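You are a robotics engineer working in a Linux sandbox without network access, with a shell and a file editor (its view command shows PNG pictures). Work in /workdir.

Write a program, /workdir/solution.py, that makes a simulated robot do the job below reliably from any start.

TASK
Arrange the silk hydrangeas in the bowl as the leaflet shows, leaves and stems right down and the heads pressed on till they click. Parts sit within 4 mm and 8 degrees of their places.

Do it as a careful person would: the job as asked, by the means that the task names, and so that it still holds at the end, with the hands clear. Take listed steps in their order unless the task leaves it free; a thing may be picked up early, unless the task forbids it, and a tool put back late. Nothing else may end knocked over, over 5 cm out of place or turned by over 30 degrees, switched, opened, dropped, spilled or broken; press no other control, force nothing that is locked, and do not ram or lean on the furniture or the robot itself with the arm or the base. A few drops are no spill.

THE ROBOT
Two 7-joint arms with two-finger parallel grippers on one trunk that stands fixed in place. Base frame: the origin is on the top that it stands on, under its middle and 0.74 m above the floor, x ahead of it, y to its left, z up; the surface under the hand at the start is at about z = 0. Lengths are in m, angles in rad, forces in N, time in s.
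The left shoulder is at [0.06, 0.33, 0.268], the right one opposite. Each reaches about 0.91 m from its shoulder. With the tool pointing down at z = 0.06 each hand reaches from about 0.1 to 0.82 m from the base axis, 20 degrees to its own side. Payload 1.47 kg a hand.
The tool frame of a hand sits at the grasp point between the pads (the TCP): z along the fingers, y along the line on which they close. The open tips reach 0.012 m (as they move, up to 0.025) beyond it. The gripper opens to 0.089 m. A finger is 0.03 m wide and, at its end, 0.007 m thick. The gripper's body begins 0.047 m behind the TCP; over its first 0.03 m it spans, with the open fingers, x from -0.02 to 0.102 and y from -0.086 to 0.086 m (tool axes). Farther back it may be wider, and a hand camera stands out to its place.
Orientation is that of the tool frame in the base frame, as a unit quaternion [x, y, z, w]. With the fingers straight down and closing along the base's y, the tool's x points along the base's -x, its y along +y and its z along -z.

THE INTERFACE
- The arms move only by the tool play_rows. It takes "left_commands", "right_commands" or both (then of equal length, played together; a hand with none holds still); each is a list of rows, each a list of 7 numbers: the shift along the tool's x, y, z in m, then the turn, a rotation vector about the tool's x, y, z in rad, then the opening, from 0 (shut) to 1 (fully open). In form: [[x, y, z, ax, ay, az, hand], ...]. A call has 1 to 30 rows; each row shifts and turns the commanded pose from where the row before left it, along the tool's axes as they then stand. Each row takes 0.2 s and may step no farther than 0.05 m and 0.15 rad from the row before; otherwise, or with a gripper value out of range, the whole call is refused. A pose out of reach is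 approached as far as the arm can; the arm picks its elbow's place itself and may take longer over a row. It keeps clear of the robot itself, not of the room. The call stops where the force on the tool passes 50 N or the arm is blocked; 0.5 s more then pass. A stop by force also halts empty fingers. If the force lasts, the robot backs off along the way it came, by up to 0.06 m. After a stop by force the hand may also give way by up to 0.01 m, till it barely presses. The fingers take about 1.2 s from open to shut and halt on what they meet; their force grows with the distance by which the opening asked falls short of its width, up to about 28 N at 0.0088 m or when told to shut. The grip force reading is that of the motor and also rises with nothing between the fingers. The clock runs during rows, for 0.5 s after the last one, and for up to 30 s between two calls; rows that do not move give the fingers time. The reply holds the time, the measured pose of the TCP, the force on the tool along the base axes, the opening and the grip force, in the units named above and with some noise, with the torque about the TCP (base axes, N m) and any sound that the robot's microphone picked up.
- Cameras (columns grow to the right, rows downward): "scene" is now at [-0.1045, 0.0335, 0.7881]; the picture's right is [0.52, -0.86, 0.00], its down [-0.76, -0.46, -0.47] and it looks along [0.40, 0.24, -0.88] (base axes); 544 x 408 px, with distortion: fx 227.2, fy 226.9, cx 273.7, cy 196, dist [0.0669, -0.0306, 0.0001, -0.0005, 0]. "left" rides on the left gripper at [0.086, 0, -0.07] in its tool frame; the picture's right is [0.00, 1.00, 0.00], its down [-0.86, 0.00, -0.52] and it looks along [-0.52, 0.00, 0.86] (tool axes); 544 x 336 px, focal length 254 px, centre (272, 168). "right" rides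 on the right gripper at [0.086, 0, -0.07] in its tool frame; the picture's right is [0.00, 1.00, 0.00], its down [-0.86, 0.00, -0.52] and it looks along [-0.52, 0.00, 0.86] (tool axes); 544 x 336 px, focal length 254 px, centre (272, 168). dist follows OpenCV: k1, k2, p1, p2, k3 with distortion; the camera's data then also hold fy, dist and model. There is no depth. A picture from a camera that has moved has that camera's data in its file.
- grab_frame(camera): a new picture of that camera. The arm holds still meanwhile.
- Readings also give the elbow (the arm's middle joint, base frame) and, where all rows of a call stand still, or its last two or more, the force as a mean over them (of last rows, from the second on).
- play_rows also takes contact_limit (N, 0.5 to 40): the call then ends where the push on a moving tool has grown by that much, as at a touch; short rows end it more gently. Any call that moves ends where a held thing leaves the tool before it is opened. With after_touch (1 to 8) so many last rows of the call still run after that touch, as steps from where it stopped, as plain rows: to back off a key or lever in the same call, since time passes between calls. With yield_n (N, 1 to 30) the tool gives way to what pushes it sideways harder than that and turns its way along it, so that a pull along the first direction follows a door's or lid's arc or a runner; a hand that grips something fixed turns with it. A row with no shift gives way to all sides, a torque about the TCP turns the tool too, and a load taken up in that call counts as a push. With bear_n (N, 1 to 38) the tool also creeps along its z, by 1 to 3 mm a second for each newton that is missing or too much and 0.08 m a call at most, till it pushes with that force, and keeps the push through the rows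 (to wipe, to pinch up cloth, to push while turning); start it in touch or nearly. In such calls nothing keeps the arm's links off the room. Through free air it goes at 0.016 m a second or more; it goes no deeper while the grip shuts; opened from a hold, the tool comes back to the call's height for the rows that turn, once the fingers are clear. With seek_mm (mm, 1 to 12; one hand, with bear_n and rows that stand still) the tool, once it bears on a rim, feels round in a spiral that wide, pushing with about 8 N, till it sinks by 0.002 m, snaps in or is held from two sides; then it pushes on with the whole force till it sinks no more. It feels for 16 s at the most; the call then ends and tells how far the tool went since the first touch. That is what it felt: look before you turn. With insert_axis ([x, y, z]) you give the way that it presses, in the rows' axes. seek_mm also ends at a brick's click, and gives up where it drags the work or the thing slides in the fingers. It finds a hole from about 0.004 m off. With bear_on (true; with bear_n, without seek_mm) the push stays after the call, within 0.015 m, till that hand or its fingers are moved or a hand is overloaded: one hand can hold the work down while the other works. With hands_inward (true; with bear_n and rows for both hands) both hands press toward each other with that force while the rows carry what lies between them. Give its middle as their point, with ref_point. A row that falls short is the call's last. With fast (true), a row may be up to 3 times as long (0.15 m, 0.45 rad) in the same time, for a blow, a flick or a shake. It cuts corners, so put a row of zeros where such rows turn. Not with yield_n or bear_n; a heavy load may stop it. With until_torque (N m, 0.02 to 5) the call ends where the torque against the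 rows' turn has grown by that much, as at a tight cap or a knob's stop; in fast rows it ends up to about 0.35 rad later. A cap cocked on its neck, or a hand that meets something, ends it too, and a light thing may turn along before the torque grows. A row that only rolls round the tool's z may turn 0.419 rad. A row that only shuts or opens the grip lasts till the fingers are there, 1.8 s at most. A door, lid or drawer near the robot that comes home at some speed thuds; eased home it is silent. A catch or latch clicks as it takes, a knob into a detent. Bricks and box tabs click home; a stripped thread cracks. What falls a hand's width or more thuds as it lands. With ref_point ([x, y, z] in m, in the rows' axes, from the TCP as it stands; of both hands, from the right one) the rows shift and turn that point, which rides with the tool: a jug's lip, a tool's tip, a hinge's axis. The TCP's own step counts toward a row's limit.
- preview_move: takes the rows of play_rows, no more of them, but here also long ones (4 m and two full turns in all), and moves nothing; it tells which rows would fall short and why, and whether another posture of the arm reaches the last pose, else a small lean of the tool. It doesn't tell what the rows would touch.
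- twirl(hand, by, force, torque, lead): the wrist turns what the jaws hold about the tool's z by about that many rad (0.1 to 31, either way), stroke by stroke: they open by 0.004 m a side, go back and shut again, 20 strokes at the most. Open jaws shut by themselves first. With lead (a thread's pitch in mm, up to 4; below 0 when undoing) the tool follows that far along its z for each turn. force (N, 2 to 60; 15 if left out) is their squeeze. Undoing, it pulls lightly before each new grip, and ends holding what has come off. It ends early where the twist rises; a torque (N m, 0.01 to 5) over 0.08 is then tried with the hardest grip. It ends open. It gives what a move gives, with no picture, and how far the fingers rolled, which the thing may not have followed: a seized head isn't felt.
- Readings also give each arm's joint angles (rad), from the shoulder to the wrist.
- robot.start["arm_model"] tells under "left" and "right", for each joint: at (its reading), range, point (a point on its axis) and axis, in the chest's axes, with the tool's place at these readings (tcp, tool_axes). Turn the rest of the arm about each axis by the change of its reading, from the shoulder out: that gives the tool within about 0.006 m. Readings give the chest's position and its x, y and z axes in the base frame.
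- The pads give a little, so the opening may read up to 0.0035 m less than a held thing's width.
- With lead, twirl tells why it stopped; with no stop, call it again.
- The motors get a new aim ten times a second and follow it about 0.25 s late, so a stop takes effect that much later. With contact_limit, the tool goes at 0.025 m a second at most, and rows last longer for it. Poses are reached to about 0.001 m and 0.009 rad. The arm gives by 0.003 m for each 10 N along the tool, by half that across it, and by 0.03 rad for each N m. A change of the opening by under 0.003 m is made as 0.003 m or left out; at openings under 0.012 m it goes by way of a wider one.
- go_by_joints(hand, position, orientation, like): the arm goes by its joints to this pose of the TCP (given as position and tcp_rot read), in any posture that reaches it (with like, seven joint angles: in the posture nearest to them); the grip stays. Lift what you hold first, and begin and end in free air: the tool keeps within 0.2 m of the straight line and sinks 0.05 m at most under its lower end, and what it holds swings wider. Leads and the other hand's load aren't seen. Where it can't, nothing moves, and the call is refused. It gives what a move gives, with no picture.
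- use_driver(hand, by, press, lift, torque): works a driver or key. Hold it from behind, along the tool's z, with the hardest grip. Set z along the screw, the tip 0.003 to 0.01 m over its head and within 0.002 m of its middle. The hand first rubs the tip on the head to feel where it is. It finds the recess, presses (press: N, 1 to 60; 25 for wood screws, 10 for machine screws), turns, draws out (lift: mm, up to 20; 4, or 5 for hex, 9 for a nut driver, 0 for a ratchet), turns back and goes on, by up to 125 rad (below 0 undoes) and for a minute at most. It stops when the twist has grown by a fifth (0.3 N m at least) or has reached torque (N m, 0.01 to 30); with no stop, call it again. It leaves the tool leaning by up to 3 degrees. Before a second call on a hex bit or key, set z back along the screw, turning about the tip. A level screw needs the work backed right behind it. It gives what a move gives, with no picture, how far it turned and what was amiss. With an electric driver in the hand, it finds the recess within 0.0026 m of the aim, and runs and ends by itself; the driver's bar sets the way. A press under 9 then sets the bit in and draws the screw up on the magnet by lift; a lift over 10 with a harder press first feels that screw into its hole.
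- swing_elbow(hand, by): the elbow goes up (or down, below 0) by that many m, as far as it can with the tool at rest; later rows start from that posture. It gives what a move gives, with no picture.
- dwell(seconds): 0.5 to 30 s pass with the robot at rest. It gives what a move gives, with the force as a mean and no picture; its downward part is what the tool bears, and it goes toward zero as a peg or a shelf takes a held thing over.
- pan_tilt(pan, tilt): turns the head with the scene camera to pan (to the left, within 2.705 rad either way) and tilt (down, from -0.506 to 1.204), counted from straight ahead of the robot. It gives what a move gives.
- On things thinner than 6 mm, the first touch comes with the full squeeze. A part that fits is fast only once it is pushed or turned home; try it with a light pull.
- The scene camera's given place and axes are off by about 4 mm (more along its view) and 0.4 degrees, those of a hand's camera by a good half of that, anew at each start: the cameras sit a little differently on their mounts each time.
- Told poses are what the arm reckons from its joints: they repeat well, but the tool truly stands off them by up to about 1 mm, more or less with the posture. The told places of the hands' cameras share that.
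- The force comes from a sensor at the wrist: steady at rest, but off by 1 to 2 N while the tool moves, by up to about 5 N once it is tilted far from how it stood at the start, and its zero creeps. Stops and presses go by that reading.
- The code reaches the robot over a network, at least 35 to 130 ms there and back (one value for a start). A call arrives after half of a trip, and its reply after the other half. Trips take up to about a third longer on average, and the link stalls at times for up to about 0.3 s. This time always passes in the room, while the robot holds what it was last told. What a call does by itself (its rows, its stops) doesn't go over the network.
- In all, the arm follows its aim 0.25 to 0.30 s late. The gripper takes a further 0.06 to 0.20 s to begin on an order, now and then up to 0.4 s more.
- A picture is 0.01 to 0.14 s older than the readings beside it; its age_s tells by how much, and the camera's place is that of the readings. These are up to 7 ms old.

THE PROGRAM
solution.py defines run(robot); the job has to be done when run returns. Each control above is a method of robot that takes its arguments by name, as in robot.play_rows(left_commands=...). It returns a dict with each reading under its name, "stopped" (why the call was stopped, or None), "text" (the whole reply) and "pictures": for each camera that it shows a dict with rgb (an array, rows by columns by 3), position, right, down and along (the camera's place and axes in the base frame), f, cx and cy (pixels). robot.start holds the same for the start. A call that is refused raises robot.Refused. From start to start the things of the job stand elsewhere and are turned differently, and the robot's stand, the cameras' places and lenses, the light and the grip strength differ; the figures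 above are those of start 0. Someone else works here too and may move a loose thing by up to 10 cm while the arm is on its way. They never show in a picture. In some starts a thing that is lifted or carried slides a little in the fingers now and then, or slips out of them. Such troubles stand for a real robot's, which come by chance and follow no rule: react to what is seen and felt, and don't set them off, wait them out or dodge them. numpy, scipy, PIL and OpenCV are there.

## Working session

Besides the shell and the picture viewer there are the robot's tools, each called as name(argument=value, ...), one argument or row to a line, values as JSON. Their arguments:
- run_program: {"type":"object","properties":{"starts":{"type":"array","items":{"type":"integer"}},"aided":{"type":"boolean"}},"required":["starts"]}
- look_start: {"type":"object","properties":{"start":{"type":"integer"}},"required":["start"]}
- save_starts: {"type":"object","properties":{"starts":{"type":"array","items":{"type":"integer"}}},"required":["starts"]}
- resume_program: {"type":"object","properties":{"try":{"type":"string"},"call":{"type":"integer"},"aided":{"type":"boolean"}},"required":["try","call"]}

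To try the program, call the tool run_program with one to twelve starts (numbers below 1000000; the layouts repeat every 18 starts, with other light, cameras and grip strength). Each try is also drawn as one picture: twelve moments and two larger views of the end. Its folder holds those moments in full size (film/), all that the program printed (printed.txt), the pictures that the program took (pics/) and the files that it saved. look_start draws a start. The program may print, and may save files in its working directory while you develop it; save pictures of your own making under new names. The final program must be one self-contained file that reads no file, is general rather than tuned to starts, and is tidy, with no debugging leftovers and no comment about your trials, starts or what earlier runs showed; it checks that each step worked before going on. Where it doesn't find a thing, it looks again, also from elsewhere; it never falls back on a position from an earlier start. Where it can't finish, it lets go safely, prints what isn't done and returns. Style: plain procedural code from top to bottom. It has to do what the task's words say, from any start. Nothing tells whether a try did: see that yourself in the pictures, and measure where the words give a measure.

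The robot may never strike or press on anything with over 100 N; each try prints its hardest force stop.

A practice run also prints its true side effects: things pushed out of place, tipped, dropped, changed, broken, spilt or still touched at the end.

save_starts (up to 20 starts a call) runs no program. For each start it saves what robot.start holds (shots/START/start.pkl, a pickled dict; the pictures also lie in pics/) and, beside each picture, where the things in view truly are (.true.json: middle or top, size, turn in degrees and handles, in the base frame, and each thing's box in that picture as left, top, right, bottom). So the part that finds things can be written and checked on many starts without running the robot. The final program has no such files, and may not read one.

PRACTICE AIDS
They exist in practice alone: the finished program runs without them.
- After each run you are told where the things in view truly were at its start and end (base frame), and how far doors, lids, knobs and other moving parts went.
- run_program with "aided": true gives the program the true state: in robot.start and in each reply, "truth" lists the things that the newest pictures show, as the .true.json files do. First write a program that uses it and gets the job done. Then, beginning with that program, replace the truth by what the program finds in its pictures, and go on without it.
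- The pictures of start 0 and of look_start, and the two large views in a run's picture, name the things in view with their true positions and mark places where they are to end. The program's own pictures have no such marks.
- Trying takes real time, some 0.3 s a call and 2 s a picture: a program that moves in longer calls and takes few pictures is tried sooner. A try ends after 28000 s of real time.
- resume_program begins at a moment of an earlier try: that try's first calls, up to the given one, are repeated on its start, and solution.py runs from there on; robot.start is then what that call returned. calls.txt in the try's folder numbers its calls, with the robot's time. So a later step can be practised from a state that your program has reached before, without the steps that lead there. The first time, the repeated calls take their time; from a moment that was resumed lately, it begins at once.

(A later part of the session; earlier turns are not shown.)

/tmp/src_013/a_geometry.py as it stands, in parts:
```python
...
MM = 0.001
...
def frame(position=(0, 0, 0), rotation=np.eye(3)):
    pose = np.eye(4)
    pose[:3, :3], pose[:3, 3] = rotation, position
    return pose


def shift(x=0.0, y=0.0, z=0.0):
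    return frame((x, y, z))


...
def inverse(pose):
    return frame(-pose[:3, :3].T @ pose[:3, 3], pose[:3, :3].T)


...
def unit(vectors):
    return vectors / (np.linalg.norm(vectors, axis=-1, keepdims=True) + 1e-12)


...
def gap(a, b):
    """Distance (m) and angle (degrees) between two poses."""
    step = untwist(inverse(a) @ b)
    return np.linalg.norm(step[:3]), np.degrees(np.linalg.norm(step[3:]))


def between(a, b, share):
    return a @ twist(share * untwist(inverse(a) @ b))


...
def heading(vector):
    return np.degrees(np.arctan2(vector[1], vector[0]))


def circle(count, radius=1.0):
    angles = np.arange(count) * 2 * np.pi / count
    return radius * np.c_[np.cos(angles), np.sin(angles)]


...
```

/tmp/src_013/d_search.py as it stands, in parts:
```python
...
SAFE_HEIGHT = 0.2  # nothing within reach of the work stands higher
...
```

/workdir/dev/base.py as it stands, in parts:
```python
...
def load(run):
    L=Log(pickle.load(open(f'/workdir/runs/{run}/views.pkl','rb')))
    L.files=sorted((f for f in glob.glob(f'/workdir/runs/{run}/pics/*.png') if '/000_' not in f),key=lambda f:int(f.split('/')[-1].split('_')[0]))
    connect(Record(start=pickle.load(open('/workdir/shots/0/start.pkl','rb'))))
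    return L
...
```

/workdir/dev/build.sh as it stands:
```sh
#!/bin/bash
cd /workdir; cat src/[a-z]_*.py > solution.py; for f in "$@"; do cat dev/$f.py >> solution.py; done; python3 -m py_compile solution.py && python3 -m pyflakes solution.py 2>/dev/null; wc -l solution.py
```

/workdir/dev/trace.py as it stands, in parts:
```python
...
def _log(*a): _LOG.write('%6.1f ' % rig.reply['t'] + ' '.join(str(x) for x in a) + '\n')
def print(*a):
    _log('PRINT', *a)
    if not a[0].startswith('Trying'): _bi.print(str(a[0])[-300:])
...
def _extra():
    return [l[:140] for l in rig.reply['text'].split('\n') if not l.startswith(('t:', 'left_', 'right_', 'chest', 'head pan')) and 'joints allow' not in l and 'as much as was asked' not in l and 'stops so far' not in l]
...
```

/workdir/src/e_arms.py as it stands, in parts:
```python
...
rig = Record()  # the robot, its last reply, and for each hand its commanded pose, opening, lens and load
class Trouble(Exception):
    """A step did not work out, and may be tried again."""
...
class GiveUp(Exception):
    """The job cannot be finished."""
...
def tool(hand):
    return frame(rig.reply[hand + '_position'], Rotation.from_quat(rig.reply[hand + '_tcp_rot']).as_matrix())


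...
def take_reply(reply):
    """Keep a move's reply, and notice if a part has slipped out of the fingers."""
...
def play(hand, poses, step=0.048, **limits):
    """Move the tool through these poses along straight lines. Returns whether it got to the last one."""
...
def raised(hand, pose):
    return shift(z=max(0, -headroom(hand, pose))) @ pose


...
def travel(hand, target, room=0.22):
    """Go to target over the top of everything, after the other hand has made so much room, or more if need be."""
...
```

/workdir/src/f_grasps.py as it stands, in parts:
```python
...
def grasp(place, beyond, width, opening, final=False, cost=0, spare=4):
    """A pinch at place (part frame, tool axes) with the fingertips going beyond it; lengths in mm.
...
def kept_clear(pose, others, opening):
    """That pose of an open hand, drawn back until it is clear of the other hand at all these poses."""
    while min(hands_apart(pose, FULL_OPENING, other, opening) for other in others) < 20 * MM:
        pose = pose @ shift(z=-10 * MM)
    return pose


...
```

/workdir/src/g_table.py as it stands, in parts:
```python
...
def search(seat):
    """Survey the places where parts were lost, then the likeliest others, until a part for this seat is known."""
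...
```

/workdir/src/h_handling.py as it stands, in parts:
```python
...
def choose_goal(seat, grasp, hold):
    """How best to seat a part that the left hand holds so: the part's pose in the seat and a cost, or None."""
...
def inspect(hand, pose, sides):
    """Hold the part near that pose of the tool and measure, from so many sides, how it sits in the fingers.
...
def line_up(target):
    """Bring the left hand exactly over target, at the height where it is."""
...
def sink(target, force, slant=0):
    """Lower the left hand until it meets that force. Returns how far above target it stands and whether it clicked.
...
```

```bash
cd /workdir; cat > dev/x_leaf.py <<'EOF'


_put_in = put_in
_R = Record(rng=None)
def _still(n, **k):
    take_reply(rig.robot.play_rows(left_commands=[[0, 0, 0, 0, 0, 0, 0]] * n, **k))
    return np.array(rig.reply['left_force'])
def put_in(seat, goal, view):
    if _R.rng is None: _R.rng = np.random.default_rng(int(view.rgb.sum()))
    part, rng = rig.load['left'], _R.rng
    for trial in range(0 if getattr(seat, 'done', False) else 3):
        seat.done = True
        a = rng.uniform(0, 2 * np.pi); off = rng.uniform(0.3, 1.6) * np.array([np.cos(a), np.sin(a)])
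        target = goal @ shift(*off * MM) @ part.hold
        hover = shift(z=seat.depth + 7 * MM) @ target
        way = [between(tool('left'), raised('left', hover), share) for share in (0, 0.33, 0.67, 1)]
        way += [between(way[-1], target, share) for share in (0.33, 0.67, 1)]
        play('right', [kept_clear(rig.aim['right'], way, part.grasp.opening)])
        travel('left', shift(z=5 * MM) @ hover, room=0)
        play('left', [hover]); line_up(target)
        zero = _still(3)
        loc = lambda: (goal[:3, :3].T @ (tool('left') - target)[:3, 3]) * 1000
        at = loc()[:2] + off
        high = sink(target, 7)[0]; res = [high * 1000]; method = '-'; t0 = rig.reply['t']; note = ''
        if high > 2.2 * MM:
            method = ['yield', 'seek', 'feel', 'again', 'bear'][rng.integers(5)]
            if method == 'yield':
                play('left', [shift(z=-5 * MM) @ target], step=4 * MM, contact_limit=10, yield_n=1)
                res.append(loc()[2]); note = _extra()
            elif method == 'seek':
                _still(2, bear_n=9, seek_mm=2, insert_axis=(-tool('left')[2, :3]).tolist())
                res.append(loc()[2]); note = _extra()
            elif method == 'bear':
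                _still(15, bear_n=8, yield_n=1, insert_axis=(-tool('left')[2, :3]).tolist())
                res.append(loc()[2]); note = _extra()
            elif method == 'again':
                for _ in range(3):
                    line_up(target)
                    res.append(sink(target, 9, 0.1)[0] * 1000)
                    if res[-1] < 2.2: break
            else:
                for _ in range(3):
                    here = tool('left'); rig.aim['left'] = here
                    take_reply(rig.robot.play_rows(left_commands=[(-2 * MM * here[2, :3]).tolist() + [0, 0, 0, 0]] + [[0] * 7] * 3))
                    f = np.array(rig.reply['left_force']) - zero
                    note += ' F%s' % (goal[:3, :3].T @ f)
                    rig.aim['left'] = shift(z=-2 * MM) @ here
                    move = unit(f * (1, 1, 0)) * 0.7 * MM
                    target = frame(move) @ shift(*(here - target)[:2, 3]) @ target
                    play('left', [frame(move) @ shift(z=1 * MM) @ here])
                    res.append(sink(target, 7)[0] * 1000)
                    if res[-1] < 2.2: break
            rig.aim['left'] = tool('left')
        end, f, dt, tilt = loc(), np.array(rig.reply['left_force']) - zero, rig.reply['t'] - t0, gap(tool('left'), target)[1]
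        play('left', [shift(z=rise * MM) @ rig.aim['left'] for rise in (8, 18, 35)])
        before = part.hold
        view = inspect('left', shift(z=SAFE_HEIGHT - goal[2, 3]) @ goal @ part.hold, 1)
        _log('TRIAL', '%.0f' % (heading(seat.place[:3, 3]) % 360), at, method, np.array(res), 'end', end[:2], goal[:3, :3].T @ f, '%.1f s' % dt, 'tilt %.1f' % tilt,
             'pivot', _d(inverse(before), inverse(part.hold))[[0, 2, 4]], 'grip', _d(inverse(part.grasp.hold), inverse(before))[[0, 2, 4]], note)
        new = choose_goal(seat, part.grasp, part.hold)
        if not new: raise Trouble('no goal')
    _put_in(seat, goal, view)
_fill = fill
def fill(seats):
    if len(seats) > 6: raise GiveUp('done')
    _fill(seats)
EOF
dev/build.sh trace x_leaf
```

```text
1508 solution.py
```

run_program(
  starts=[1,2,3,14,16,19,20,21,8,13],
  aided=true,
)

```text
start 1: the program ran to its end; ended at 432 s after 352 calls; force stops 0; side effects: none; picture: runs/016_start1/film.png
truly, at the start (base frame, m): hydrangea leaf middle [0.373, 0.032, 0.038], turned 180.0 degrees; hydrangea leaf middle [0.373, -0.032, 0.038], turned 180.0 degrees; hydrangea leaf middle [0.373, -0.096, 0.038], turned 180.0 degrees; hydrangea leaf middle [0.261, 0.032, 0.038], turned 180.0 degrees; hydrangea leaf middle [0.261, -0.032, 0.038], turned 180.0 degrees; hydrangea leaf middle [0.261, -0.096, 0.038], turned 180.0 degrees; long stem middle [0.402, 0.098, 0.07], turned -90.0 degrees; short stem middle [0.222, 0.098, 0.052], turned -90.0 degrees; short stem middle [0.252, 0.098, 0.052], turned -90.0 degrees; short stem middle [0.282, 0.098, 0.052], turned -90.0 degrees; short stem middle [0.312, 0.098, 0.052], turned -90.0 degrees; short stem middle [0.342, 0.098, 0.052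], turned -90.0 degrees; short stem middle [0.372, 0.098, 0.052], turned -90.0 degrees; pink hydrangea head middle [0.322, 0.583, 0.049], turned -90.0 degrees; blue hydrangea head middle [0.402, 0.583, 0.049], turned -90.0 degrees; white hydrangea head middle [0.322, 0.663, 0.049], turned -90.0 degrees
truly, at the end (base frame, m): hydrangea leaf middle [0.373, 0.032, 0.038], turned -180.0 degrees; hydrangea leaf middle [0.373, -0.032, 0.038], turned -180.0 degrees; hydrangea leaf middle [0.373, -0.096, 0.038], turned -180.0 degrees; hydrangea leaf middle [0.194, 0.347, 0.074], turned 150.0 degrees; hydrangea leaf middle [0.258, -0.032, 0.032], turned -179.0 degrees; hydrangea leaf middle [0.261, -0.096, 0.038], turned -180.0 degrees; long stem middle [0.402, 0.098, 0.07], turned -90.0 degrees; short stem middle [0.222, 0.098, 0.052], turned -90.0 degrees; short stem middle [0.252, 0.098, 0.052], turned -90.0 degrees; short stem middle [0.282, 0.098, 0.052], turned -90.0 degrees; short stem middle [0.312, 0.098, 0.052], turned -90.0 degrees; short stem middle [0.342, 0.098, 0.052], turned -90.0 degrees; short stem middle [0.372, 0.098, 0.052], turned -90.0 degrees; pink hydrangea head middle [0.322, 0.583, 0.049], turned -90.0 degrees; white hydrangea head middle [0.242, 0.663, 0.049], turned -90.0 degrees; blue hydrangea head middle [0.402, 0.583, 0.049], turned -90.0 degrees
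Giving up: there were too many failed attempts.
Not in place: leaf, leaf, leaf, leaf, leaf, long stem, short stem, short stem, short stem, short stem, short stem, short stem, white head, white head, white head, blue head, blue head, blue head, pink head.

start 2: the program ran to its end; ended at 631 s after 476 calls; force stops 0; side effects: none; picture: runs/016_start2/film.png
truly, at the start (base frame, m): hydrangea leaf middle [0.373, 0.032, 0.038], turned 180.0 degrees; hydrangea leaf middle [0.373, -0.032, 0.038], turned 180.0 degrees; hydrangea leaf middle [0.373, -0.096, 0.038], turned 180.0 degrees; hydrangea leaf middle [0.261, 0.032, 0.038], turned 180.0 degrees; hydrangea leaf middle [0.261, -0.032, 0.038], turned 180.0 degrees; hydrangea leaf middle [0.261, -0.096, 0.038], turned 180.0 degrees; long stem middle [0.402, 0.098, 0.07], turned -90.0 degrees; short stem middle [0.222, 0.098, 0.052], turned -90.0 degrees; short stem middle [0.252, 0.098, 0.052], turned -90.0 degrees; short stem middle [0.282, 0.098, 0.052], turned -90.0 degrees; short stem middle [0.312, 0.098, 0.052], turned -90.0 degrees; short stem middle [0.342, 0.098, 0.052], turned -90.0 degrees; short stem middle [0.372, 0.098, 0.052], turned -90.0 degrees; pink hydrangea head middle [0.322, 0.583, 0.049], turned -90.0 degrees; white hydrangea head middle [0.242, 0.663, 0.049], turned -90.0 degrees; blue hydrangea head middle [0.402, 0.583, 0.049], turned -90.0 degrees
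truly, at the end (base frame, m): hydrangea leaf middle [0.399, 0.23, 0.074], turned -30.0 degrees; hydrangea leaf middle [0.296, 0.406, 0.074], turned 90.0 degrees; hydrangea leaf middle [0.398, 0.348, 0.074], turned 30.0 degrees; hydrangea leaf middle [0.195, 0.347, 0.074], turned 150.0 degrees; hydrangea leaf middle [0.195, 0.229, 0.074], turned -150.0 degrees; hydrangea leaf middle [0.297, 0.171, 0.074], turned -90.0 degrees; long stem middle [0.402, 0.098, 0.07], turned -90.0 degrees; short stem middle [0.222, 0.098, 0.052], turned -90.0 degrees; short stem middle [0.252, 0.098, 0.052], turned -90.0 degrees; short stem middle [0.282, 0.098, 0.052], turned -90.0 degrees; short stem middle [0.312, 0.098, 0.052], turned -90.0 degrees; short stem middle [0.342, 0.098, 0.052], turned -90.0 degrees; short stem middle [0.372, 0.098, 0.052], turned -90.0 degrees; pink hydrangea head middle [0.322, 0.583, 0.049], turned -90.0 degrees; white hydrangea head middle [0.242, 0.663, 0.049], turned -90.0 degrees; blue hydrangea head middle [0.402, 0.583, 0.049], turned -90.0 degrees
Giving up: done.
Not in place: long stem, short stem, short stem, short stem, short stem, short stem, short stem, white head, white head, white head, blue head, blue head, blue head, pink head.

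start 3: the program ran to its end; ended at 596 s after 436 calls; force stops 0; side effects: none; picture: runs/016_start3/film.png
truly, at the start (base frame, m): hydrangea leaf middle [0.373, 0.032, 0.038], turned 180.0 degrees; hydrangea leaf middle [0.373, -0.032, 0.038], turned 180.0 degrees; hydrangea leaf middle [0.373, -0.096, 0.038], turned 180.0 degrees; hydrangea leaf middle [0.261, 0.032, 0.038], turned 180.0 degrees; hydrangea leaf middle [0.261, -0.032, 0.038], turned 180.0 degrees; hydrangea leaf middle [0.261, -0.096, 0.038], turned 180.0 degrees; long stem middle [0.402, 0.098, 0.07], turned -90.0 degrees; short stem middle [0.222, 0.098, 0.052], turned -90.0 degrees; short stem middle [0.252, 0.098, 0.052], turned -90.0 degrees; short stem middle [0.282, 0.098, 0.052], turned -90.0 degrees; short stem middle [0.312, 0.098, 0.052], turned -90.0 degrees; short stem middle [0.342, 0.098, 0.052], turned -90.0 degrees; short stem middle [0.372, 0.098, 0.052], turned -90.0 degrees; pink hydrangea head middle [0.322, 0.583, 0.049], turned -90.0 degrees; white hydrangea head middle [0.242, 0.663, 0.049], turned -90.0 degrees; blue hydrangea head middle [0.402, 0.583, 0.049], turned -90.0 degrees
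truly, at the end (base frame, m): hydrangea leaf middle [0.398, 0.229, 0.074], turned -30.0 degrees; hydrangea leaf middle [0.296, 0.406, 0.074], turned 90.0 degrees; hydrangea leaf middle [0.398, 0.346, 0.074], turned 30.0 degrees; hydrangea leaf middle [0.194, 0.23, 0.074], turned -150.0 degrees; hydrangea leaf middle [0.194, 0.347, 0.074], turned 150.0 degrees; hydrangea leaf middle [0.297, 0.17, 0.074], turned -90.0 degrees; long stem middle [0.402, 0.098, 0.07], turned -90.0 degrees; short stem middle [0.222, 0.098, 0.052], turned -90.0 degrees; short stem middle [0.252, 0.098, 0.052], turned -90.0 degrees; short stem middle [0.282, 0.098, 0.052], turned -90.0 degrees; short stem middle [0.312, 0.098, 0.052], turned -90.0 degrees; short stem middle [0.342, 0.098, 0.052], turned -90.0 degrees; short stem middle [0.372, 0.098, 0.052], turned -90.0 degrees; pink hydrangea head middle [0.322, 0.583, 0.049], turned -90.0 degrees; white hydrangea head middle [0.242, 0.663, 0.049], turned -90.0 degrees; blue hydrangea head middle [0.402, 0.583, 0.049], turned -90.0 degrees
Giving up: done.
Not in place: long stem, short stem, short stem, short stem, short stem, short stem, short stem, white head, white head, white head, blue head, blue head, blue head, pink head.

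start 14: the program ran to its end; ended at 611 s after 500 calls; force stops 0; side effects: none; picture: runs/016_start14/film.png
truly, at the start (base frame, m): hydrangea leaf middle [0.373, 0.032, 0.038], turned 180.0 degrees; hydrangea leaf middle [0.373, -0.032, 0.038], turned 180.0 degrees; hydrangea leaf middle [0.373, -0.096, 0.038], turned 180.0 degrees; hydrangea leaf middle [0.261, 0.032, 0.038], turned 180.0 degrees; hydrangea leaf middle [0.261, -0.032, 0.038], turned 180.0 degrees; hydrangea leaf middle [0.261, -0.096, 0.038], turned 180.0 degrees; long stem middle [0.402, 0.098, 0.07], turned -90.0 degrees; short stem middle [0.312, 0.098, 0.052], turned -90.0 degrees; short stem middle [0.372, 0.098, 0.052], turned -90.0 degrees; pink hydrangea head middle [0.322, 0.583, 0.049], turned -90.0 degrees; blue hydrangea head middle [0.402, 0.583, 0.049], turned -90.0 degrees; white hydrangea head middle [0.322, 0.663, 0.049], turned -90.0 degrees; white hydrangea head middle [0.322, 0.503, 0.049], turned -90.0 degrees; leaflet middle [0.632, 0.371, 0.133], turned -90.0 degrees; purple face cloth middle [0.606, -0.021, 0.027], its own corners [[0.63, 0.092, 0.003], [0.665, -0.027, 0.005], [0.569, -0.134, 0.003], [0.666, 0.001, 0.039]], 22% lying open; flower bowl middle [0.297, 0.288, 0.046], turned -90.0 degrees
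truly, at the end (base frame, m): hydrangea leaf middle [0.194, 0.23, 0.074], turned -150.0 degrees; hydrangea leaf middle [0.297, 0.406, 0.074], turned 90.0 degrees; hydrangea leaf middle [0.398, 0.229, 0.074], turned -30.0 degrees; hydrangea leaf middle [0.195, 0.348, 0.074], turned 150.0 degrees; hydrangea leaf middle [0.296, 0.171, 0.074], turned -90.0 degrees; hydrangea leaf middle [0.398, 0.346, 0.074], turned 30.0 degrees; long stem middle [0.402, 0.098, 0.07], turned -90.0 degrees; short stem middle [0.222, 0.098, 0.052], turned -90.0 degrees; short stem middle [0.252, 0.098, 0.052], turned -90.0 degrees; short stem middle [0.282, 0.098, 0.052], turned -90.0 degrees; short stem middle [0.312, 0.098, 0.052], turned -90.0 degrees; short stem middle [0.342, 0.098, 0.052], turned -90.0 degrees; short stem middle [0.372, 0.098, 0.052], turned -90.0 degrees; pink hydrangea head middle [0.322, 0.583, 0.049], turned -90.0 degrees; white hydrangea head middle [0.242, 0.663, 0.049], turned -90.0 degrees; blue hydrangea head middle [0.402, 0.583, 0.049], turned -90.0 degrees
Giving up: done.
Not in place: long stem, short stem, short stem, short stem, short stem, short stem, short stem, white head, white head, white head, blue head, blue head, blue head, pink head.

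start 16: the program ran to its end; ended at 616 s after 467 calls; force stops 0; side effects: none; picture: runs/016_start16/film.png
truly, at the start (base frame, m): hydrangea leaf middle [0.373, 0.032, 0.038], turned -180.0 degrees; hydrangea leaf middle [0.373, -0.032, 0.038], turned -180.0 degrees; hydrangea leaf middle [0.373, -0.096, 0.038], turned -180.0 degrees; hydrangea leaf middle [0.261, 0.032, 0.038], turned -180.0 degrees; hydrangea leaf middle [0.261, -0.032, 0.038], turned -180.0 degrees; hydrangea leaf middle [0.261, -0.096, 0.038], turned -180.0 degrees; long stem middle [0.402, 0.098, 0.07], turned -90.0 degrees; short stem middle [0.312, 0.098, 0.052], turned -90.0 degrees; short stem middle [0.342, 0.098, 0.052], turned -90.0 degrees; short stem middle [0.372, 0.098, 0.052], turned -90.0 degrees; pink hydrangea head middle [0.322, 0.583, 0.049], turned -90.0 degrees; white hydrangea head middle [0.242, 0.663, 0.049], turned -90.0 degrees; blue hydrangea head middle [0.402, 0.583, 0.049], turned -90.0 degrees; white hydrangea head middle [0.322, 0.663, 0.049], turned -90.0 degrees; blue hydrangea head middle [0.242, 0.503, 0.049], turned -90.0 degrees; white hydrangea head middle [0.322, 0.503, 0.049], turned -90.0 degrees
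truly, at the end (base frame, m): hydrangea leaf middle [0.194, 0.344, 0.074], turned 151.0 degrees; hydrangea leaf middle [0.295, 0.404, 0.074], turned 91.0 degrees; hydrangea leaf middle [0.398, 0.347, 0.074], turned 31.0 degrees; hydrangea leaf middle [0.4, 0.23, 0.074], turned -29.0 degrees; hydrangea leaf middle [0.196, 0.227, 0.074], turned -149.0 degrees; hydrangea leaf middle [0.298, 0.169, 0.074], turned -89.0 degrees; long stem middle [0.402, 0.098, 0.07], turned -90.0 degrees; short stem middle [0.222, 0.098, 0.052], turned -90.0 degrees; short stem middle [0.252, 0.098, 0.052], turned -90.0 degrees; short stem middle [0.282, 0.098, 0.052], turned -90.0 degrees; short stem middle [0.312, 0.098, 0.052], turned -90.0 degrees; short stem middle [0.342, 0.098, 0.052], turned -90.0 degrees; short stem middle [0.372, 0.098, 0.052], turned -90.0 degrees; pink hydrangea head middle [0.322, 0.583, 0.049], turned -90.0 degrees; white hydrangea head middle [0.242, 0.663, 0.049], turned -90.0 degrees; blue hydrangea head middle [0.402, 0.583, 0.049], turned -90.0 degrees
Giving up: done.
Not in place: long stem, short stem, short stem, short stem, short stem, short stem, short stem, white head, white head, white head, blue head, blue head, blue head, pink head.

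start 19: the program ran to its end; ended at 647 s after 485 calls; force stops 0; side effects: none; picture: runs/016_start19/film.png
truly, at the start (base frame, m): hydrangea leaf middle [0.373, 0.032, 0.038], turned 180.0 degrees; hydrangea leaf middle [0.373, -0.032, 0.038], turned 180.0 degrees; hydrangea leaf middle [0.373, -0.096, 0.038], turned 180.0 degrees; hydrangea leaf middle [0.261, 0.032, 0.038], turned 180.0 degrees; hydrangea leaf middle [0.261, -0.032, 0.038], turned 180.0 degrees; hydrangea leaf middle [0.261, -0.096, 0.038], turned 180.0 degrees; long stem middle [0.402, 0.098, 0.07], turned -90.0 degrees; short stem middle [0.222, 0.098, 0.052], turned -90.0 degrees; short stem middle [0.252, 0.098, 0.052], turned -90.0 degrees; short stem middle [0.282, 0.098, 0.052], turned -90.0 degrees; short stem middle [0.312, 0.098, 0.052], turned -90.0 degrees; short stem middle [0.342, 0.098, 0.052], turned -90.0 degrees; short stem middle [0.372, 0.098, 0.052], turned -90.0 degrees; pink hydrangea head middle [0.322, 0.583, 0.049], turned -90.0 degrees; white hydrangea head middle [0.242, 0.663, 0.049], turned -90.0 degrees; blue hydrangea head middle [0.402, 0.583, 0.049], turned -90.0 degrees
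truly, at the end (base frame, m): hydrangea leaf middle [0.195, 0.348, 0.074], turned 149.0 degrees; hydrangea leaf middle [0.297, 0.406, 0.074], turned 89.0 degrees; hydrangea leaf middle [0.397, 0.229, 0.074], turned -31.0 degrees; hydrangea leaf middle [0.295, 0.171, 0.074], turned -91.0 degrees; hydrangea leaf middle [0.193, 0.23, 0.074], turned -151.0 degrees; hydrangea leaf middle [0.398, 0.346, 0.074], turned 29.0 degrees; long stem middle [0.402, 0.098, 0.07], turned -90.0 degrees; short stem middle [0.222, 0.098, 0.052], turned -90.0 degrees; short stem middle [0.252, 0.098, 0.052], turned -90.0 degrees; short stem middle [0.282, 0.098, 0.052], turned -90.0 degrees; short stem middle [0.312, 0.098, 0.052], turned -90.0 degrees; short stem middle [0.342, 0.098, 0.052], turned -90.0 degrees; short stem middle [0.372, 0.098, 0.052], turned -90.0 degrees; pink hydrangea head middle [0.322, 0.583, 0.049], turned -90.0 degrees; white hydrangea head middle [0.242, 0.663, 0.049], turned -90.0 degrees; blue hydrangea head middle [0.402, 0.583, 0.049], turned -90.0 degrees
Giving up: done.
Not in place: long stem, short stem, short stem, short stem, short stem, short stem, short stem, white head, white head, white head, blue head, blue head, blue head, pink head.

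start 20: the program ran to its end; ended at 565 s after 439 calls; force stops 0; side effects: none; picture: runs/016_start20/film.png
truly, at the start (base frame, m): hydrangea leaf middle [0.373, 0.032, 0.038], turned 180.0 degrees; hydrangea leaf middle [0.373, -0.032, 0.038], turned 180.0 degrees; hydrangea leaf middle [0.373, -0.096, 0.038], turned 180.0 degrees; hydrangea leaf middle [0.261, 0.032, 0.038], turned 180.0 degrees; hydrangea leaf middle [0.261, -0.032, 0.038], turned 180.0 degrees; hydrangea leaf middle [0.261, -0.096, 0.038], turned 180.0 degrees; long stem middle [0.402, 0.098, 0.07], turned -90.0 degrees; short stem middle [0.312, 0.098, 0.052], turned -90.0 degrees; short stem middle [0.342, 0.098, 0.052], turned -90.0 degrees; short stem middle [0.372, 0.098, 0.052], turned -90.0 degrees; pink hydrangea head middle [0.322, 0.583, 0.049], turned -90.0 degrees; blue hydrangea head middle [0.402, 0.583, 0.049], turned -90.0 degrees; white hydrangea head middle [0.322, 0.663, 0.049], turned -90.0 degrees; white hydrangea head middle [0.322, 0.503, 0.049], turned -90.0 degrees; purple face cloth middle [0.606, -0.021, 0.027], its own corners [[0.63, 0.092, 0.003], [0.665, -0.027, 0.005], [0.569, -0.134, 0.003], [0.666, 0.001, 0.039]], 22% lying open; flower bowl middle [0.297, 0.288, 0.046], turned -90.0 degrees
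truly, at the end (base frame, m): hydrangea leaf middle [0.373, 0.032, 0.038], turned 180.0 degrees; hydrangea leaf middle [0.373, -0.032, 0.038], turned -180.0 degrees; hydrangea leaf middle [0.373, -0.096, 0.038], turned 180.0 degrees; hydrangea leaf middle [0.192, 0.344, 0.074], turned 151.0 degrees; hydrangea leaf middle [0.195, 0.226, 0.074], turned -149.0 degrees; hydrangea leaf middle [0.261, -0.096, 0.038], turned 180.0 degrees; long stem middle [0.402, 0.098, 0.07], turned -90.0 degrees; short stem middle [0.222, 0.098, 0.052], turned -90.0 degrees; short stem middle [0.252, 0.098, 0.052], turned -90.0 degrees; short stem middle [0.282, 0.098, 0.052], turned -90.0 degrees; short stem middle [0.312, 0.098, 0.052], turned -90.0 degrees; short stem middle [0.342, 0.098, 0.052], turned -90.0 degrees; short stem middle [0.372, 0.098, 0.052], turned -90.0 degrees; pink hydrangea head middle [0.322, 0.583, 0.049], turned -90.0 degrees; white hydrangea head middle [0.242, 0.663, 0.049], turned -90.0 degrees; blue hydrangea head middle [0.402, 0.583, 0.049], turned -90.0 degrees
Giving up: there were too many failed attempts.
Not in place: leaf, leaf, leaf, leaf, long stem, short stem, short stem, short stem, short stem, short stem, short stem, white head, white head, white head, blue head, blue head, blue head, pink head.

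start 21: the program ran to its end; ended at 708 s after 537 calls; force stops 0; side effects: none; picture: runs/016_start21/film.png
truly, at the start (base frame, m): hydrangea leaf middle [0.373, 0.032, 0.038], turned -180.0 degrees; hydrangea leaf middle [0.373, -0.032, 0.038], turned -180.0 degrees; hydrangea leaf middle [0.373, -0.096, 0.038], turned -180.0 degrees; hydrangea leaf middle [0.261, 0.032, 0.038], turned -180.0 degrees; hydrangea leaf middle [0.261, -0.032, 0.038], turned -180.0 degrees; hydrangea leaf middle [0.261, -0.096, 0.038], turned -180.0 degrees; long stem middle [0.402, 0.098, 0.07], turned -90.0 degrees; short stem middle [0.252, 0.098, 0.052], turned -90.0 degrees; short stem middle [0.282, 0.098, 0.052], turned -90.0 degrees; short stem middle [0.312, 0.098, 0.052], turned -90.0 degrees; short stem middle [0.342, 0.098, 0.052], turned -90.0 degrees; short stem middle [0.372, 0.098, 0.052], turned -90.0 degrees; pink hydrangea head middle [0.322, 0.583, 0.049], turned -90.0 degrees; white hydrangea head middle [0.242, 0.663, 0.049], turned -90.0 degrees; blue hydrangea head middle [0.402, 0.583, 0.049], turned -90.0 degrees; white hydrangea head middle [0.322, 0.663, 0.049], turned -90.0 degrees
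truly, at the end (base frame, m): hydrangea leaf middle [0.399, 0.235, 0.074], turned -28.0 degrees; hydrangea leaf middle [0.29, 0.406, 0.074], turned 92.0 degrees; hydrangea leaf middle [0.394, 0.351, 0.074], turned 32.0 degrees; hydrangea leaf middle [0.191, 0.344, 0.074], turned 152.0 degrees; hydrangea leaf middle [0.195, 0.226, 0.074], turned -148.0 degrees; hydrangea leaf middle [0.3, 0.171, 0.074], turned -88.0 degrees; long stem middle [0.402, 0.098, 0.07], turned -90.0 degrees; short stem middle [0.222, 0.098, 0.052], turned -90.0 degrees; short stem middle [0.252, 0.098, 0.052], turned -90.0 degrees; short stem middle [0.282, 0.098, 0.052], turned -90.0 degrees; short stem middle [0.312, 0.098, 0.052], turned -90.0 degrees; short stem middle [0.342, 0.098, 0.052], turned -90.0 degrees; short stem middle [0.372, 0.098, 0.052], turned -90.0 degrees; pink hydrangea head middle [0.322, 0.583, 0.049], turned -90.0 degrees; white hydrangea head middle [0.242, 0.663, 0.049], turned -90.0 degrees; blue hydrangea head middle [0.402, 0.583, 0.049], turned -90.0 degrees
Giving up: done.
Not in place: long stem, short stem, short stem, short stem, short stem, short stem, short stem, white head, white head, white head, blue head, blue head, blue head, pink head.

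start 8: the program ran to its end; ended at 721 s after 520 calls; force stops 0; side effects: none; picture: runs/016_start8/film.png
truly, at the start (base frame, m): hydrangea leaf middle [0.48, 0.016, 0.016], turned -160.0 degrees; hydrangea leaf middle [0.373, -0.032, 0.038], turned 180.0 degrees; hydrangea leaf middle [0.373, -0.096, 0.038], turned 180.0 degrees; hydrangea leaf middle [0.261, 0.032, 0.038], turned 180.0 degrees; hydrangea leaf middle [0.261, -0.032, 0.038], turned 180.0 degrees; hydrangea leaf middle [0.218, -0.123, 0.009], turned 140.0 degrees; long stem middle [0.402, 0.098, 0.07], turned -90.0 degrees; short stem middle [0.222, 0.098, 0.052], turned -90.0 degrees; short stem middle [0.252, 0.098, 0.052], turned -90.0 degrees; short stem middle [0.282, 0.098, 0.052], turned -90.0 degrees; short stem middle [0.312, 0.098, 0.052], turned -90.0 degrees; short stem middle [0.342, 0.098, 0.052], turned -90.0 degrees; short stem middle [0.372, 0.098, 0.052], turned -90.0 degrees; pink hydrangea head middle [0.322, 0.583, 0.049], turned -90.0 degrees; blue hydrangea head middle [0.402, 0.583, 0.049], turned -90.0 degrees; white hydrangea head middle [0.322, 0.663, 0.049], turned -90.0 degrees
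truly, at the end (base frame, m): hydrangea leaf middle [0.193, 0.346, 0.074], turned 151.0 degrees; hydrangea leaf middle [0.294, 0.405, 0.074], turned 91.0 degrees; hydrangea leaf middle [0.396, 0.347, 0.074], turned 31.0 degrees; hydrangea leaf middle [0.194, 0.228, 0.074], turned -149.0 degrees; hydrangea leaf middle [0.296, 0.17, 0.074], turned -89.0 degrees; hydrangea leaf middle [0.397, 0.23, 0.074], turned -29.0 degrees; long stem middle [0.402, 0.098, 0.07], turned -90.0 degrees; short stem middle [0.222, 0.098, 0.052], turned -90.0 degrees; short stem middle [0.252, 0.098, 0.052], turned -90.0 degrees; short stem middle [0.282, 0.098, 0.052], turned -90.0 degrees; short stem middle [0.312, 0.098, 0.052], turned -90.0 degrees; short stem middle [0.342, 0.098, 0.052], turned -90.0 degrees; short stem middle [0.372, 0.098, 0.052], turned -90.0 degrees; pink hydrangea head middle [0.322, 0.583, 0.049], turned -90.0 degrees; white hydrangea head middle [0.242, 0.663, 0.049], turned -90.0 degrees; blue hydrangea head middle [0.402, 0.583, 0.049], turned -90.0 degrees
Giving up: done.
Not in place: long stem, short stem, short stem, short stem, short stem, short stem, short stem, white head, white head, white head, blue head, blue head, blue head, pink head.

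start 13: the program ran to its end; ended at 645 s after 519 calls; force stops 0; side effects: none; picture: runs/016_start13/film.png
truly, at the start (base frame, m): hydrangea leaf middle [0.373, 0.032, 0.038], turned 180.0 degrees; hydrangea leaf middle [0.373, -0.032, 0.038], turned 180.0 degrees; hydrangea leaf middle [0.373, -0.096, 0.038], turned 180.0 degrees; hydrangea leaf middle [0.261, 0.032, 0.038], turned 180.0 degrees; hydrangea leaf middle [0.261, -0.032, 0.038], turned 180.0 degrees; hydrangea leaf middle [0.251, -0.115, 0.023], turned -7.0 degrees; long stem middle [0.402, 0.098, 0.07], turned -90.0 degrees; short stem middle [0.222, 0.098, 0.052], turned -90.0 degrees; short stem middle [0.252, 0.098, 0.052], turned -90.0 degrees; short stem middle [0.282, 0.098, 0.052], turned -90.0 degrees; short stem middle [0.312, 0.098, 0.052], turned -90.0 degrees; short stem middle [0.342, 0.098, 0.052], turned -90.0 degrees; short stem middle [0.372, 0.098, 0.052], turned -90.0 degrees; pink hydrangea head middle [0.322, 0.583, 0.049], turned -90.0 degrees; white hydrangea head middle [0.242, 0.663, 0.049], turned -90.0 degrees; blue hydrangea head middle [0.402, 0.583, 0.049], turned -90.0 degrees
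truly, at the end (base frame, m): hydrangea leaf middle [0.396, 0.349, 0.074], turned 31.0 degrees; hydrangea leaf middle [0.294, 0.406, 0.074], turned 91.0 degrees; hydrangea leaf middle [0.297, 0.171, 0.074], turned -89.0 degrees; hydrangea leaf middle [0.195, 0.228, 0.074], turned -149.0 degrees; hydrangea leaf middle [0.192, 0.345, 0.074], turned 151.0 degrees; hydrangea leaf middle [0.398, 0.232, 0.074], turned -29.0 degrees; long stem middle [0.402, 0.098, 0.07], turned -90.0 degrees; short stem middle [0.222, 0.098, 0.052], turned -90.0 degrees; short stem middle [0.252, 0.098, 0.052], turned -90.0 degrees; short stem middle [0.282, 0.098, 0.052], turned -90.0 degrees; short stem middle [0.312, 0.098, 0.052], turned -90.0 degrees; short stem middle [0.342, 0.098, 0.052], turned -90.0 degrees; short stem middle [0.372, 0.098, 0.052], turned -90.0 degrees; pink hydrangea head middle [0.322, 0.583, 0.049], turned -90.0 degrees; white hydrangea head middle [0.242, 0.663, 0.049], turned -90.0 degrees; blue hydrangea head middle [0.402, 0.583, 0.049], turned -90.0 degrees
Giving up: done.
Not in place: long stem, short stem, short stem, short stem, short stem, short stem, short stem, white head, white head, white head, blue head, blue head, blue head, pink head.
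```

```bash
cd /workdir; cat > dev/u13.py <<'EOF'
import re,glob,numpy as np,collections
np.set_printoptions(precision=1,suppress=True,linewidth=200)
arr=lambda s:np.array(s.split(),float)
R=[]
for f in sorted(glob.glob('/workdir/runs/016_*/out.txt')):
    for l in open(f):
        if 'TRIAL' in l:
            b=re.findall(r'\[(.*?)\]',l); m=re.search(r'\] (\S+) \[',l).group(1)
            R.append(dict(s=f.split('start')[1].split('/')[0],slot=l.split()[2],at=arr(b[0]),m=m,res=arr(b[1]),end=arr(b[2]),F=arr(b[3]),piv=arr(b[4]),grip=arr(b[5]),dt=float(re.search(r'(\S+) s tilt',l).group(1)),tilt=float(re.search(r'tilt (\S+)',l).group(1)),note=l.split(b[5]+']')[1].strip()))
print(len(R),collections.Counter(r['m'] for r in R))
for m in ('yield','seek','bear','again','feel'):
    Q=[r for r in R if r['m']==m]
    print('==',m,sum(r['res'][-1]<2.5 for r in Q),'/',len(Q))
    for r in Q: print('  ',r['s'],r['slot'],r['at'],r['res'],'end',r['end'],'F',r['F'],r['dt'],'tilt',r['tilt'],'piv',r['piv'][2],r['note'][:90])
import cv2
im=np.full((500,500,3),255,np.uint8); cv2.line(im,(250,0),(250,500),(0,0,0)); cv2.line(im,(0,250),(500,250),(0,0,0)); cv2.circle(im,(250,250),100,(200,200,200))
for r in R: cv2.circle(im,(int(250+100*r['at'][0]),int(250-100*r['at'][1])),5,(0,160,0) if r['m']=='-' else (0,0,255) if r['res'][0]<17 else (255,0,0),-1)
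cv2.imwrite('/workdir/dev/v.png',im)
EOF
python3 dev/u13.py | cut -c1-210
```

```text
159 Counter({'-': 95, 'feel': 20, 'bear': 17, 'yield': 14, 'seek': 7, 'again': 6})
== yield 8 / 14
   1 210 [0.5 1.5] [20.2 20.2] end [-0.7  0.9] F [0.2 0.3 0.9] 1.1 tilt 0.3 piv 0.2 []
   13 210 [0.2 0.4] [16.2  0. ] end [-0.2 -0.4] F [ 0.  -0.7  1.1] 1.8 tilt 0.6 piv -0.1 []
   13 210 [-0.7  0.3] [19.  18.4] end [-0.5  0.9] F [-0.  -0.2  0.2] 1.0 tilt 0.2 piv -1.3 []
   13 90 [-0.8  1.1] [17.   1.3] end [0.3 0.3] F [0.5 0.8 0.7] 1.9 tilt 0.3 piv 2.1 []
   13 270 [-1.3 -0.3] [17.2 16.7] end [0.5 0.2] F [ 1.  -0.6 -0.2] 1.0 tilt 0.7 piv 0.1 []
   16 90 [1.1 0.9] [16.1  0.2] end [-0.5 -0.3] F [0.1 0.5 1.5] 1.8 tilt 0.2 piv -0.7 []
   16 90 [-0.1  0.1] [15.4 -0.7] end [-0.6 -0.4] F [-0.3  0.5  1.4] 2.1 tilt 0.2 piv 0.4 []
   20 210 [-1.3  0.8] [18.2 17.7] end [-0.5  0.8] F [0.  0.1 0.1] 1.1 tilt 0.2 piv -1.3 []
   20 90 [ 0.1 -0.7] [20.5 20.5] end [ 0.5 -0.8] F [-0.1  0.3  0.9] 1.0 tilt 0.3 piv -0.1 []
   21 210 [-0.1  1.3] [18.3 16.6] end [-0.4  0.3] F [-0.3 -0.1  0.1] 1.1 tilt 0.3 piv -2.6 []
   21 210 [0.4 1.2] [16.2  0.3] end [-0.2  0.1] F [ 0.  -0.7  1.3] 2.0 tilt 0.1 piv -0.8 []
   21 30 [-0.5  0.7] [17.   0.6] end [-0.7 -0.9] F [-0.1  0.3  1.3] 1.9 tilt 0.1 piv 0.5 []
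   8 150 [ 0.4 -0.7] [17.3  0.7] end [-0.5  0.4] F [0.4 0.1 1.1] 1.9 tilt 0.4 piv 0.2 []
   8 270 [-0.6  0.8] [17.4  1. ] end [-0.1  0.2] F [ 0.1 -0.9  1.8] 1.8 tilt 0.2 piv -0.0 []
== seek 7 / 7
   13 90 [-1.3 -0.7] [18.5  1.2] end [0.9 2. ] F [0.  0.1 0.5] 3.3 tilt 0.5 piv -0.4 ['the left tool went since the first touch: [-0.0015, 0.0006, -0.0168]', 'stopped in row 2
   19 270 [1.2 0.6] [16.4 -0.3] end [-0.3 -0.8] F [0.  0.  1.4] 3.3 tilt 0.4 piv 0.9 ['the left tool went since the first touch: [-0.0012, 0.0006, -0.0165]', 'stopped in row 2
   2 90 [ 0.9 -0.7] [16.6 -0.1] end [-0.7  1. ] F [ 3.9 -0.2  6.1] 18.7 tilt 0.9 piv -0.8 ['the left tool went since the first touch: [-0.001, -0.0007, -0.0003]']
   2 270 [-1.5  0.5] [18.5  0.1] end [ 2.5 -0.2] F [-0.  -0.5  0.9] 5.3 tilt 1.2 piv -1.3 ['the left tool went since the first touch: [-0.0011, -0.0016, -0.0181]', 'stopped in row 
   20 210 [-0.3 -1.4] [15.7 -1.2] end [-0.9  1.4] F [ 3.4 -2.5  8.9] 19.2 tilt 1.3 piv -2.8 ['the left tool went since the first touch: [0.0005, 0.0, -0.0004]']
   21 90 [ 1.4 -0.9] [18.9 -0. ] end [-0.6  2.9] F [-0.1  0.1  0.6] 3.6 tilt 0.4 piv -0.1 ['the left tool went since the first touch: [-0.0029, -0.0007, -0.0191]', 'stopped in row 
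   3 210 [-0.1  0.1] [17.4 -0.9] end [-0.2  0.8] F [ 1.3 -3.7  8.6] 18.5 tilt 1.3 piv -1.6 ['the left tool went since the first touch: [0.0004, -0.0004, 0.0]']
== bear 17 / 17
   1 210 [-1.8  0.4] [19.1 -0.2] end [ 1.7 -0.8] F [-0.7 -0.5  6.6] 3.6 tilt 0.4 piv -0.2 []
   1 210 [0.4 0.6] [16.1 -0.8] end [ 0.5 -1.2] F [ 1.9 -0.7  9.8] 3.6 tilt 0.3 piv 1.0 []
   13 210 [-0.7 -0.3] [19.6  0.4] end [ 0.7 -0. ] F [ 0.1 -0.5  6.6] 3.6 tilt 0.5 piv 2.8 []
   13 90 [-0.  -1.6] [19.   0.6] end [-0.1  1.5] F [ 1.  -0.3  6.9] 3.8 tilt 0.3 piv 0.5 []
   14 210 [0.9 1. ] [17.1  0.4] end [-0.9 -0.9] F [-1.7 -1.1  6.1] 3.6 tilt 0.6 piv 0.7 []
   14 210 [-1.3  0.5] [19.2  0.3] end [ 1.3 -0.3] F [-1.2 -0.7  6.5] 3.6 tilt 0.6 piv 0.4 []
   19 210 [-0.6 -0.9] [18.5  0.1] end [0.3 0.3] F [-0.9 -0.6  8.5] 3.7 tilt 0.1 piv -0.7 []
   2 330 [1.1 0.7] [19.   0.9] end [-1.  -0.7] F [-1.2 -0.6  8.6] 3.6 tilt 0.4 piv 0.0 []
   21 150 [-0.4 -0.6] [17.1  0.8] end [0.7 1.1] F [-0.5 -1.2  6.3] 3.8 tilt 0.2 piv 0.5 []
   21 90 [-0.7  0.5] [16.2 -0.1] end [0.2 0.6] F [0.4 1.  7.6] 3.6 tilt 0.6 piv -0.1 []
   21 90 [-0.7  1. ] [18.2  0.2] end [1.  1.1] F [ 0.4 -0.3  6.3] 3.7 tilt 0.3 piv 0.1 []
   21 270 [-0.  -0.1] [15.7 -0.3] end [ 1.  -1.1] F [ 0.2 -0.5  7.5] 3.7 tilt 0.6 piv -0.2 []
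   3 30 [-0.8 -0.2] [17.5  1. ] end [-0.6  0. ] F [ 1.4 -0.7  4.8] 3.6 tilt 0.2 piv -1.8 []
   8 210 [-0.6  0.8] [17.8 -0.8] end [ 1.6 -0.6] F [ 1.2 -0.5  7.7] 3.6 tilt 1.0 piv 3.0 []
   8 210 [ 0.6 -0.9] [15.9 -0.4] end [0.4 0.6] F [0.5 0.5 6.9] 3.6 tilt 0.6 piv 2.6 []
   8 210 [-0.3  0.7] [19.  1.] end [ 0.4 -0.3] F [0.8 1.  7.8] 3.7 tilt 0.8 piv -0.1 []
   8 30 [ 0.2 -1.7] [17.2  1.2] end [-0.3  0.3] F [-0.1  0.5  7.9] 3.6 tilt 0.2 piv -0.6 []
== again 3 / 6
   16 150 [-0.9  0.9] [16.2  0.5] end [0.6 0.5] F [ 1.1 -0.1  0.7] 3.6 tilt 0.6 piv -0.6 
   16 270 [0.  0.6] [17.8 17.5 16.2 16.1] end [ 0.  -0.2] F [0.1 0.4 0.1] 3.5 tilt 0.2 piv 0.7 
   19 90 [-0.1 -1.3] [18.8 18.9 17.7 16.4] end [0.6 0.9] F [ 1.1  1.1 -0.9] 3.6 tilt 0.2 piv -0.5 
   19 270 [-0.6  1. ] [16.2 17.5 17.4 17.2] end [-0.3  0.4] F [ 0.  -0.8  0.1] 4.4 tilt 0.4 piv -0.5 
   2 90 [0.6 0.1] [16.5  0.5] end [-0.2  1.1] F [-0.1  0.2  1.1] 2.0 tilt 0.3 piv -0.1 
   20 90 [-0.9 -0.1] [17. -0.] end [-0.1  1.8] F [ 2.5  0.  -1.4] 2.8 tilt 0.5 piv -3.9 
== feel 19 / 20
   13 270 [0.6 0.8] [18.6 17.5  0.3] end [-0.2 -0.6] F [-0.3 -0.4  1. ] 7.6 tilt 0.4 piv 0.1 F[-0.2 -2.9  3.1] F[-1.6 -2.3  4.5]
   13 270 [1.3 1.1] [19.7 19.4 17.   1.2] end [0.2 1.1] F [-0.1 -0.3  0.9] 11.3 tilt 0.2 piv -0.4 F[-0.6 -2.4  4.3] F[ 0.1 -1.5  1.8] F[-0.2 -0.7  0. ]
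   13 330 [ 1.5 -0.9] [17.3  0.4] end [-0.1  0.2] F [-0.7  0.2  0.6] 4.3 tilt 0.2 piv 0.4 F[-2.   1.5  1.7]
   14 210 [-0.6 -1. ] [16.9  0.8] end [-0.2 -0.2] F [ 0.3 -0.2  0.7] 4.1 tilt 0.2 piv -0.5 F[0.5 1.5 0. ]
   14 90 [1.4 0.4] [16.6  0.2] end [ 0.2 -0.5] F [-0.2  0.8  0.8] 4.1 tilt 0.3 piv 0.3 F[-0.4 -0.1 -0.1]
   14 270 [1.  0.7] [17.5 16.8 17.1  0.8] end [ 0.6 -0.6] F [-0.2  0.1  1.2] 10.4 tilt 0.4 piv 0.1 F[-3.6 -3.4  5.7] F[0.2 0.  0.1] F[-2.8 -0.3  0.2]
   16 210 [0.2 1.7] [16.  16.  -0.4] end [-0.2 -0.3] F [0.5 0.2 0.9] 7.5 tilt 0.3 piv -0.3 F[ 1.2 -2.9  3.7] F[ 0.7 -0.  -0.2]
   19 210 [ 0.1 -0.1] [17.8 -0. ] end [ 0.5 -0.6] F [-0.2 -1.2  0.7] 4.4 tilt 0.2 piv -0.8 F[ 1.5 -2.2  4.4]
   19 30 [ 1.5 -0.3] [19.7  1. ] end [-0.4  0.4] F [-0.7  0.4  0.5] 4.3 tilt 0.3 piv 0.9 F[-2.5  0.5  4.1]
   19 30 [ 1.2 -0.3] [18.4  0.3] end [-0.8 -0.2] F [-0.9  0.   1. ] 4.4 tilt 0.1 piv 1.8 F[-2.6  0.   2.4]
   2 150 [ 1.1 -1.6] [16.7  0.6] end [ 0.5 -0.2] F [0.4 0.7 1.1] 4.3 tilt 0.5 piv 0.3 F[-0.3  0.5  0. ]
   2 90 [-0.7 -1.2] [19.  17.5 16.7  0.3] end [0.2 0.3] F [-0.2 -0.3  1.1] 11.1 tilt 0.5 piv 0.1 F[-0.2  2.9  4.8] F[0.4 2.5 4.4] F[0.4 1.  0.7]
   2 270 [0.9 1. ] [16.8 -0.1] end [-0.3  0.3] F [-0.2  0.1  0.3] 4.5 tilt 0.3 piv 0.3 F[ 0.3 -0.4 -0.4]
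   20 90 [ 0.9 -0.3] [20.5 20.6 19.6 18.8] end [0.1 0. ] F [0.  0.  0.3] 10.0 tilt 0.4 piv 0.0 F[-0.3  1.5  4.4] F[0.3 0.8 4. ] F[-0.   2.9  4.9]
   21 150 [-1.4  0.6] [18.5 16.7  0.7] end [-0.5  0.2] F [-0.5 -0.6  1.4] 8.0 tilt 0.2 piv -1.5 F[ 1.3 -0.3  1.5] F[0.2 0.  0.1]
   21 30 [0.9 1.4] [18.6 17.8  0.8] end [ 0.6 -0.1] F [-0.3  0.2  0.5] 8.0 tilt 0.3 piv 0.9 F[-2.7 -1.1  2.4] F[-1.9 -0.7  2.6]
   21 30 [ 0.8 -0.8] [18.5  0.5] end [-0.5  0.7] F [0.5 1.3 1.2] 4.4 tilt 0.1 piv 1.5 F[-1.7  0.8  3.9]
   3 90 [-1.1 -1.4] [18.3 17.   0.9] end [0. 0.] F [0.3 0.4 0.9] 7.6 tilt 0.2 piv 0.0 F[0.5 2.8 4.2] F[0.4 0.1 0.1]
   8 270 [0.3 0.9] [17.3  0.6] end [-0.1  0.1] F [ 0.6 -0.2  0.4] 4.3 tilt 0.3 piv 0.3 F[ 1.6 -1.8 -0.2]
   8 270 [1.5 0.3] [17.3  0.7] end [ 0.5 -0.6] F [-0.2 -0.1  1.2] 4.2 tilt 0.6 piv 0.0 F[-1.9 -0.2  0.6]
```

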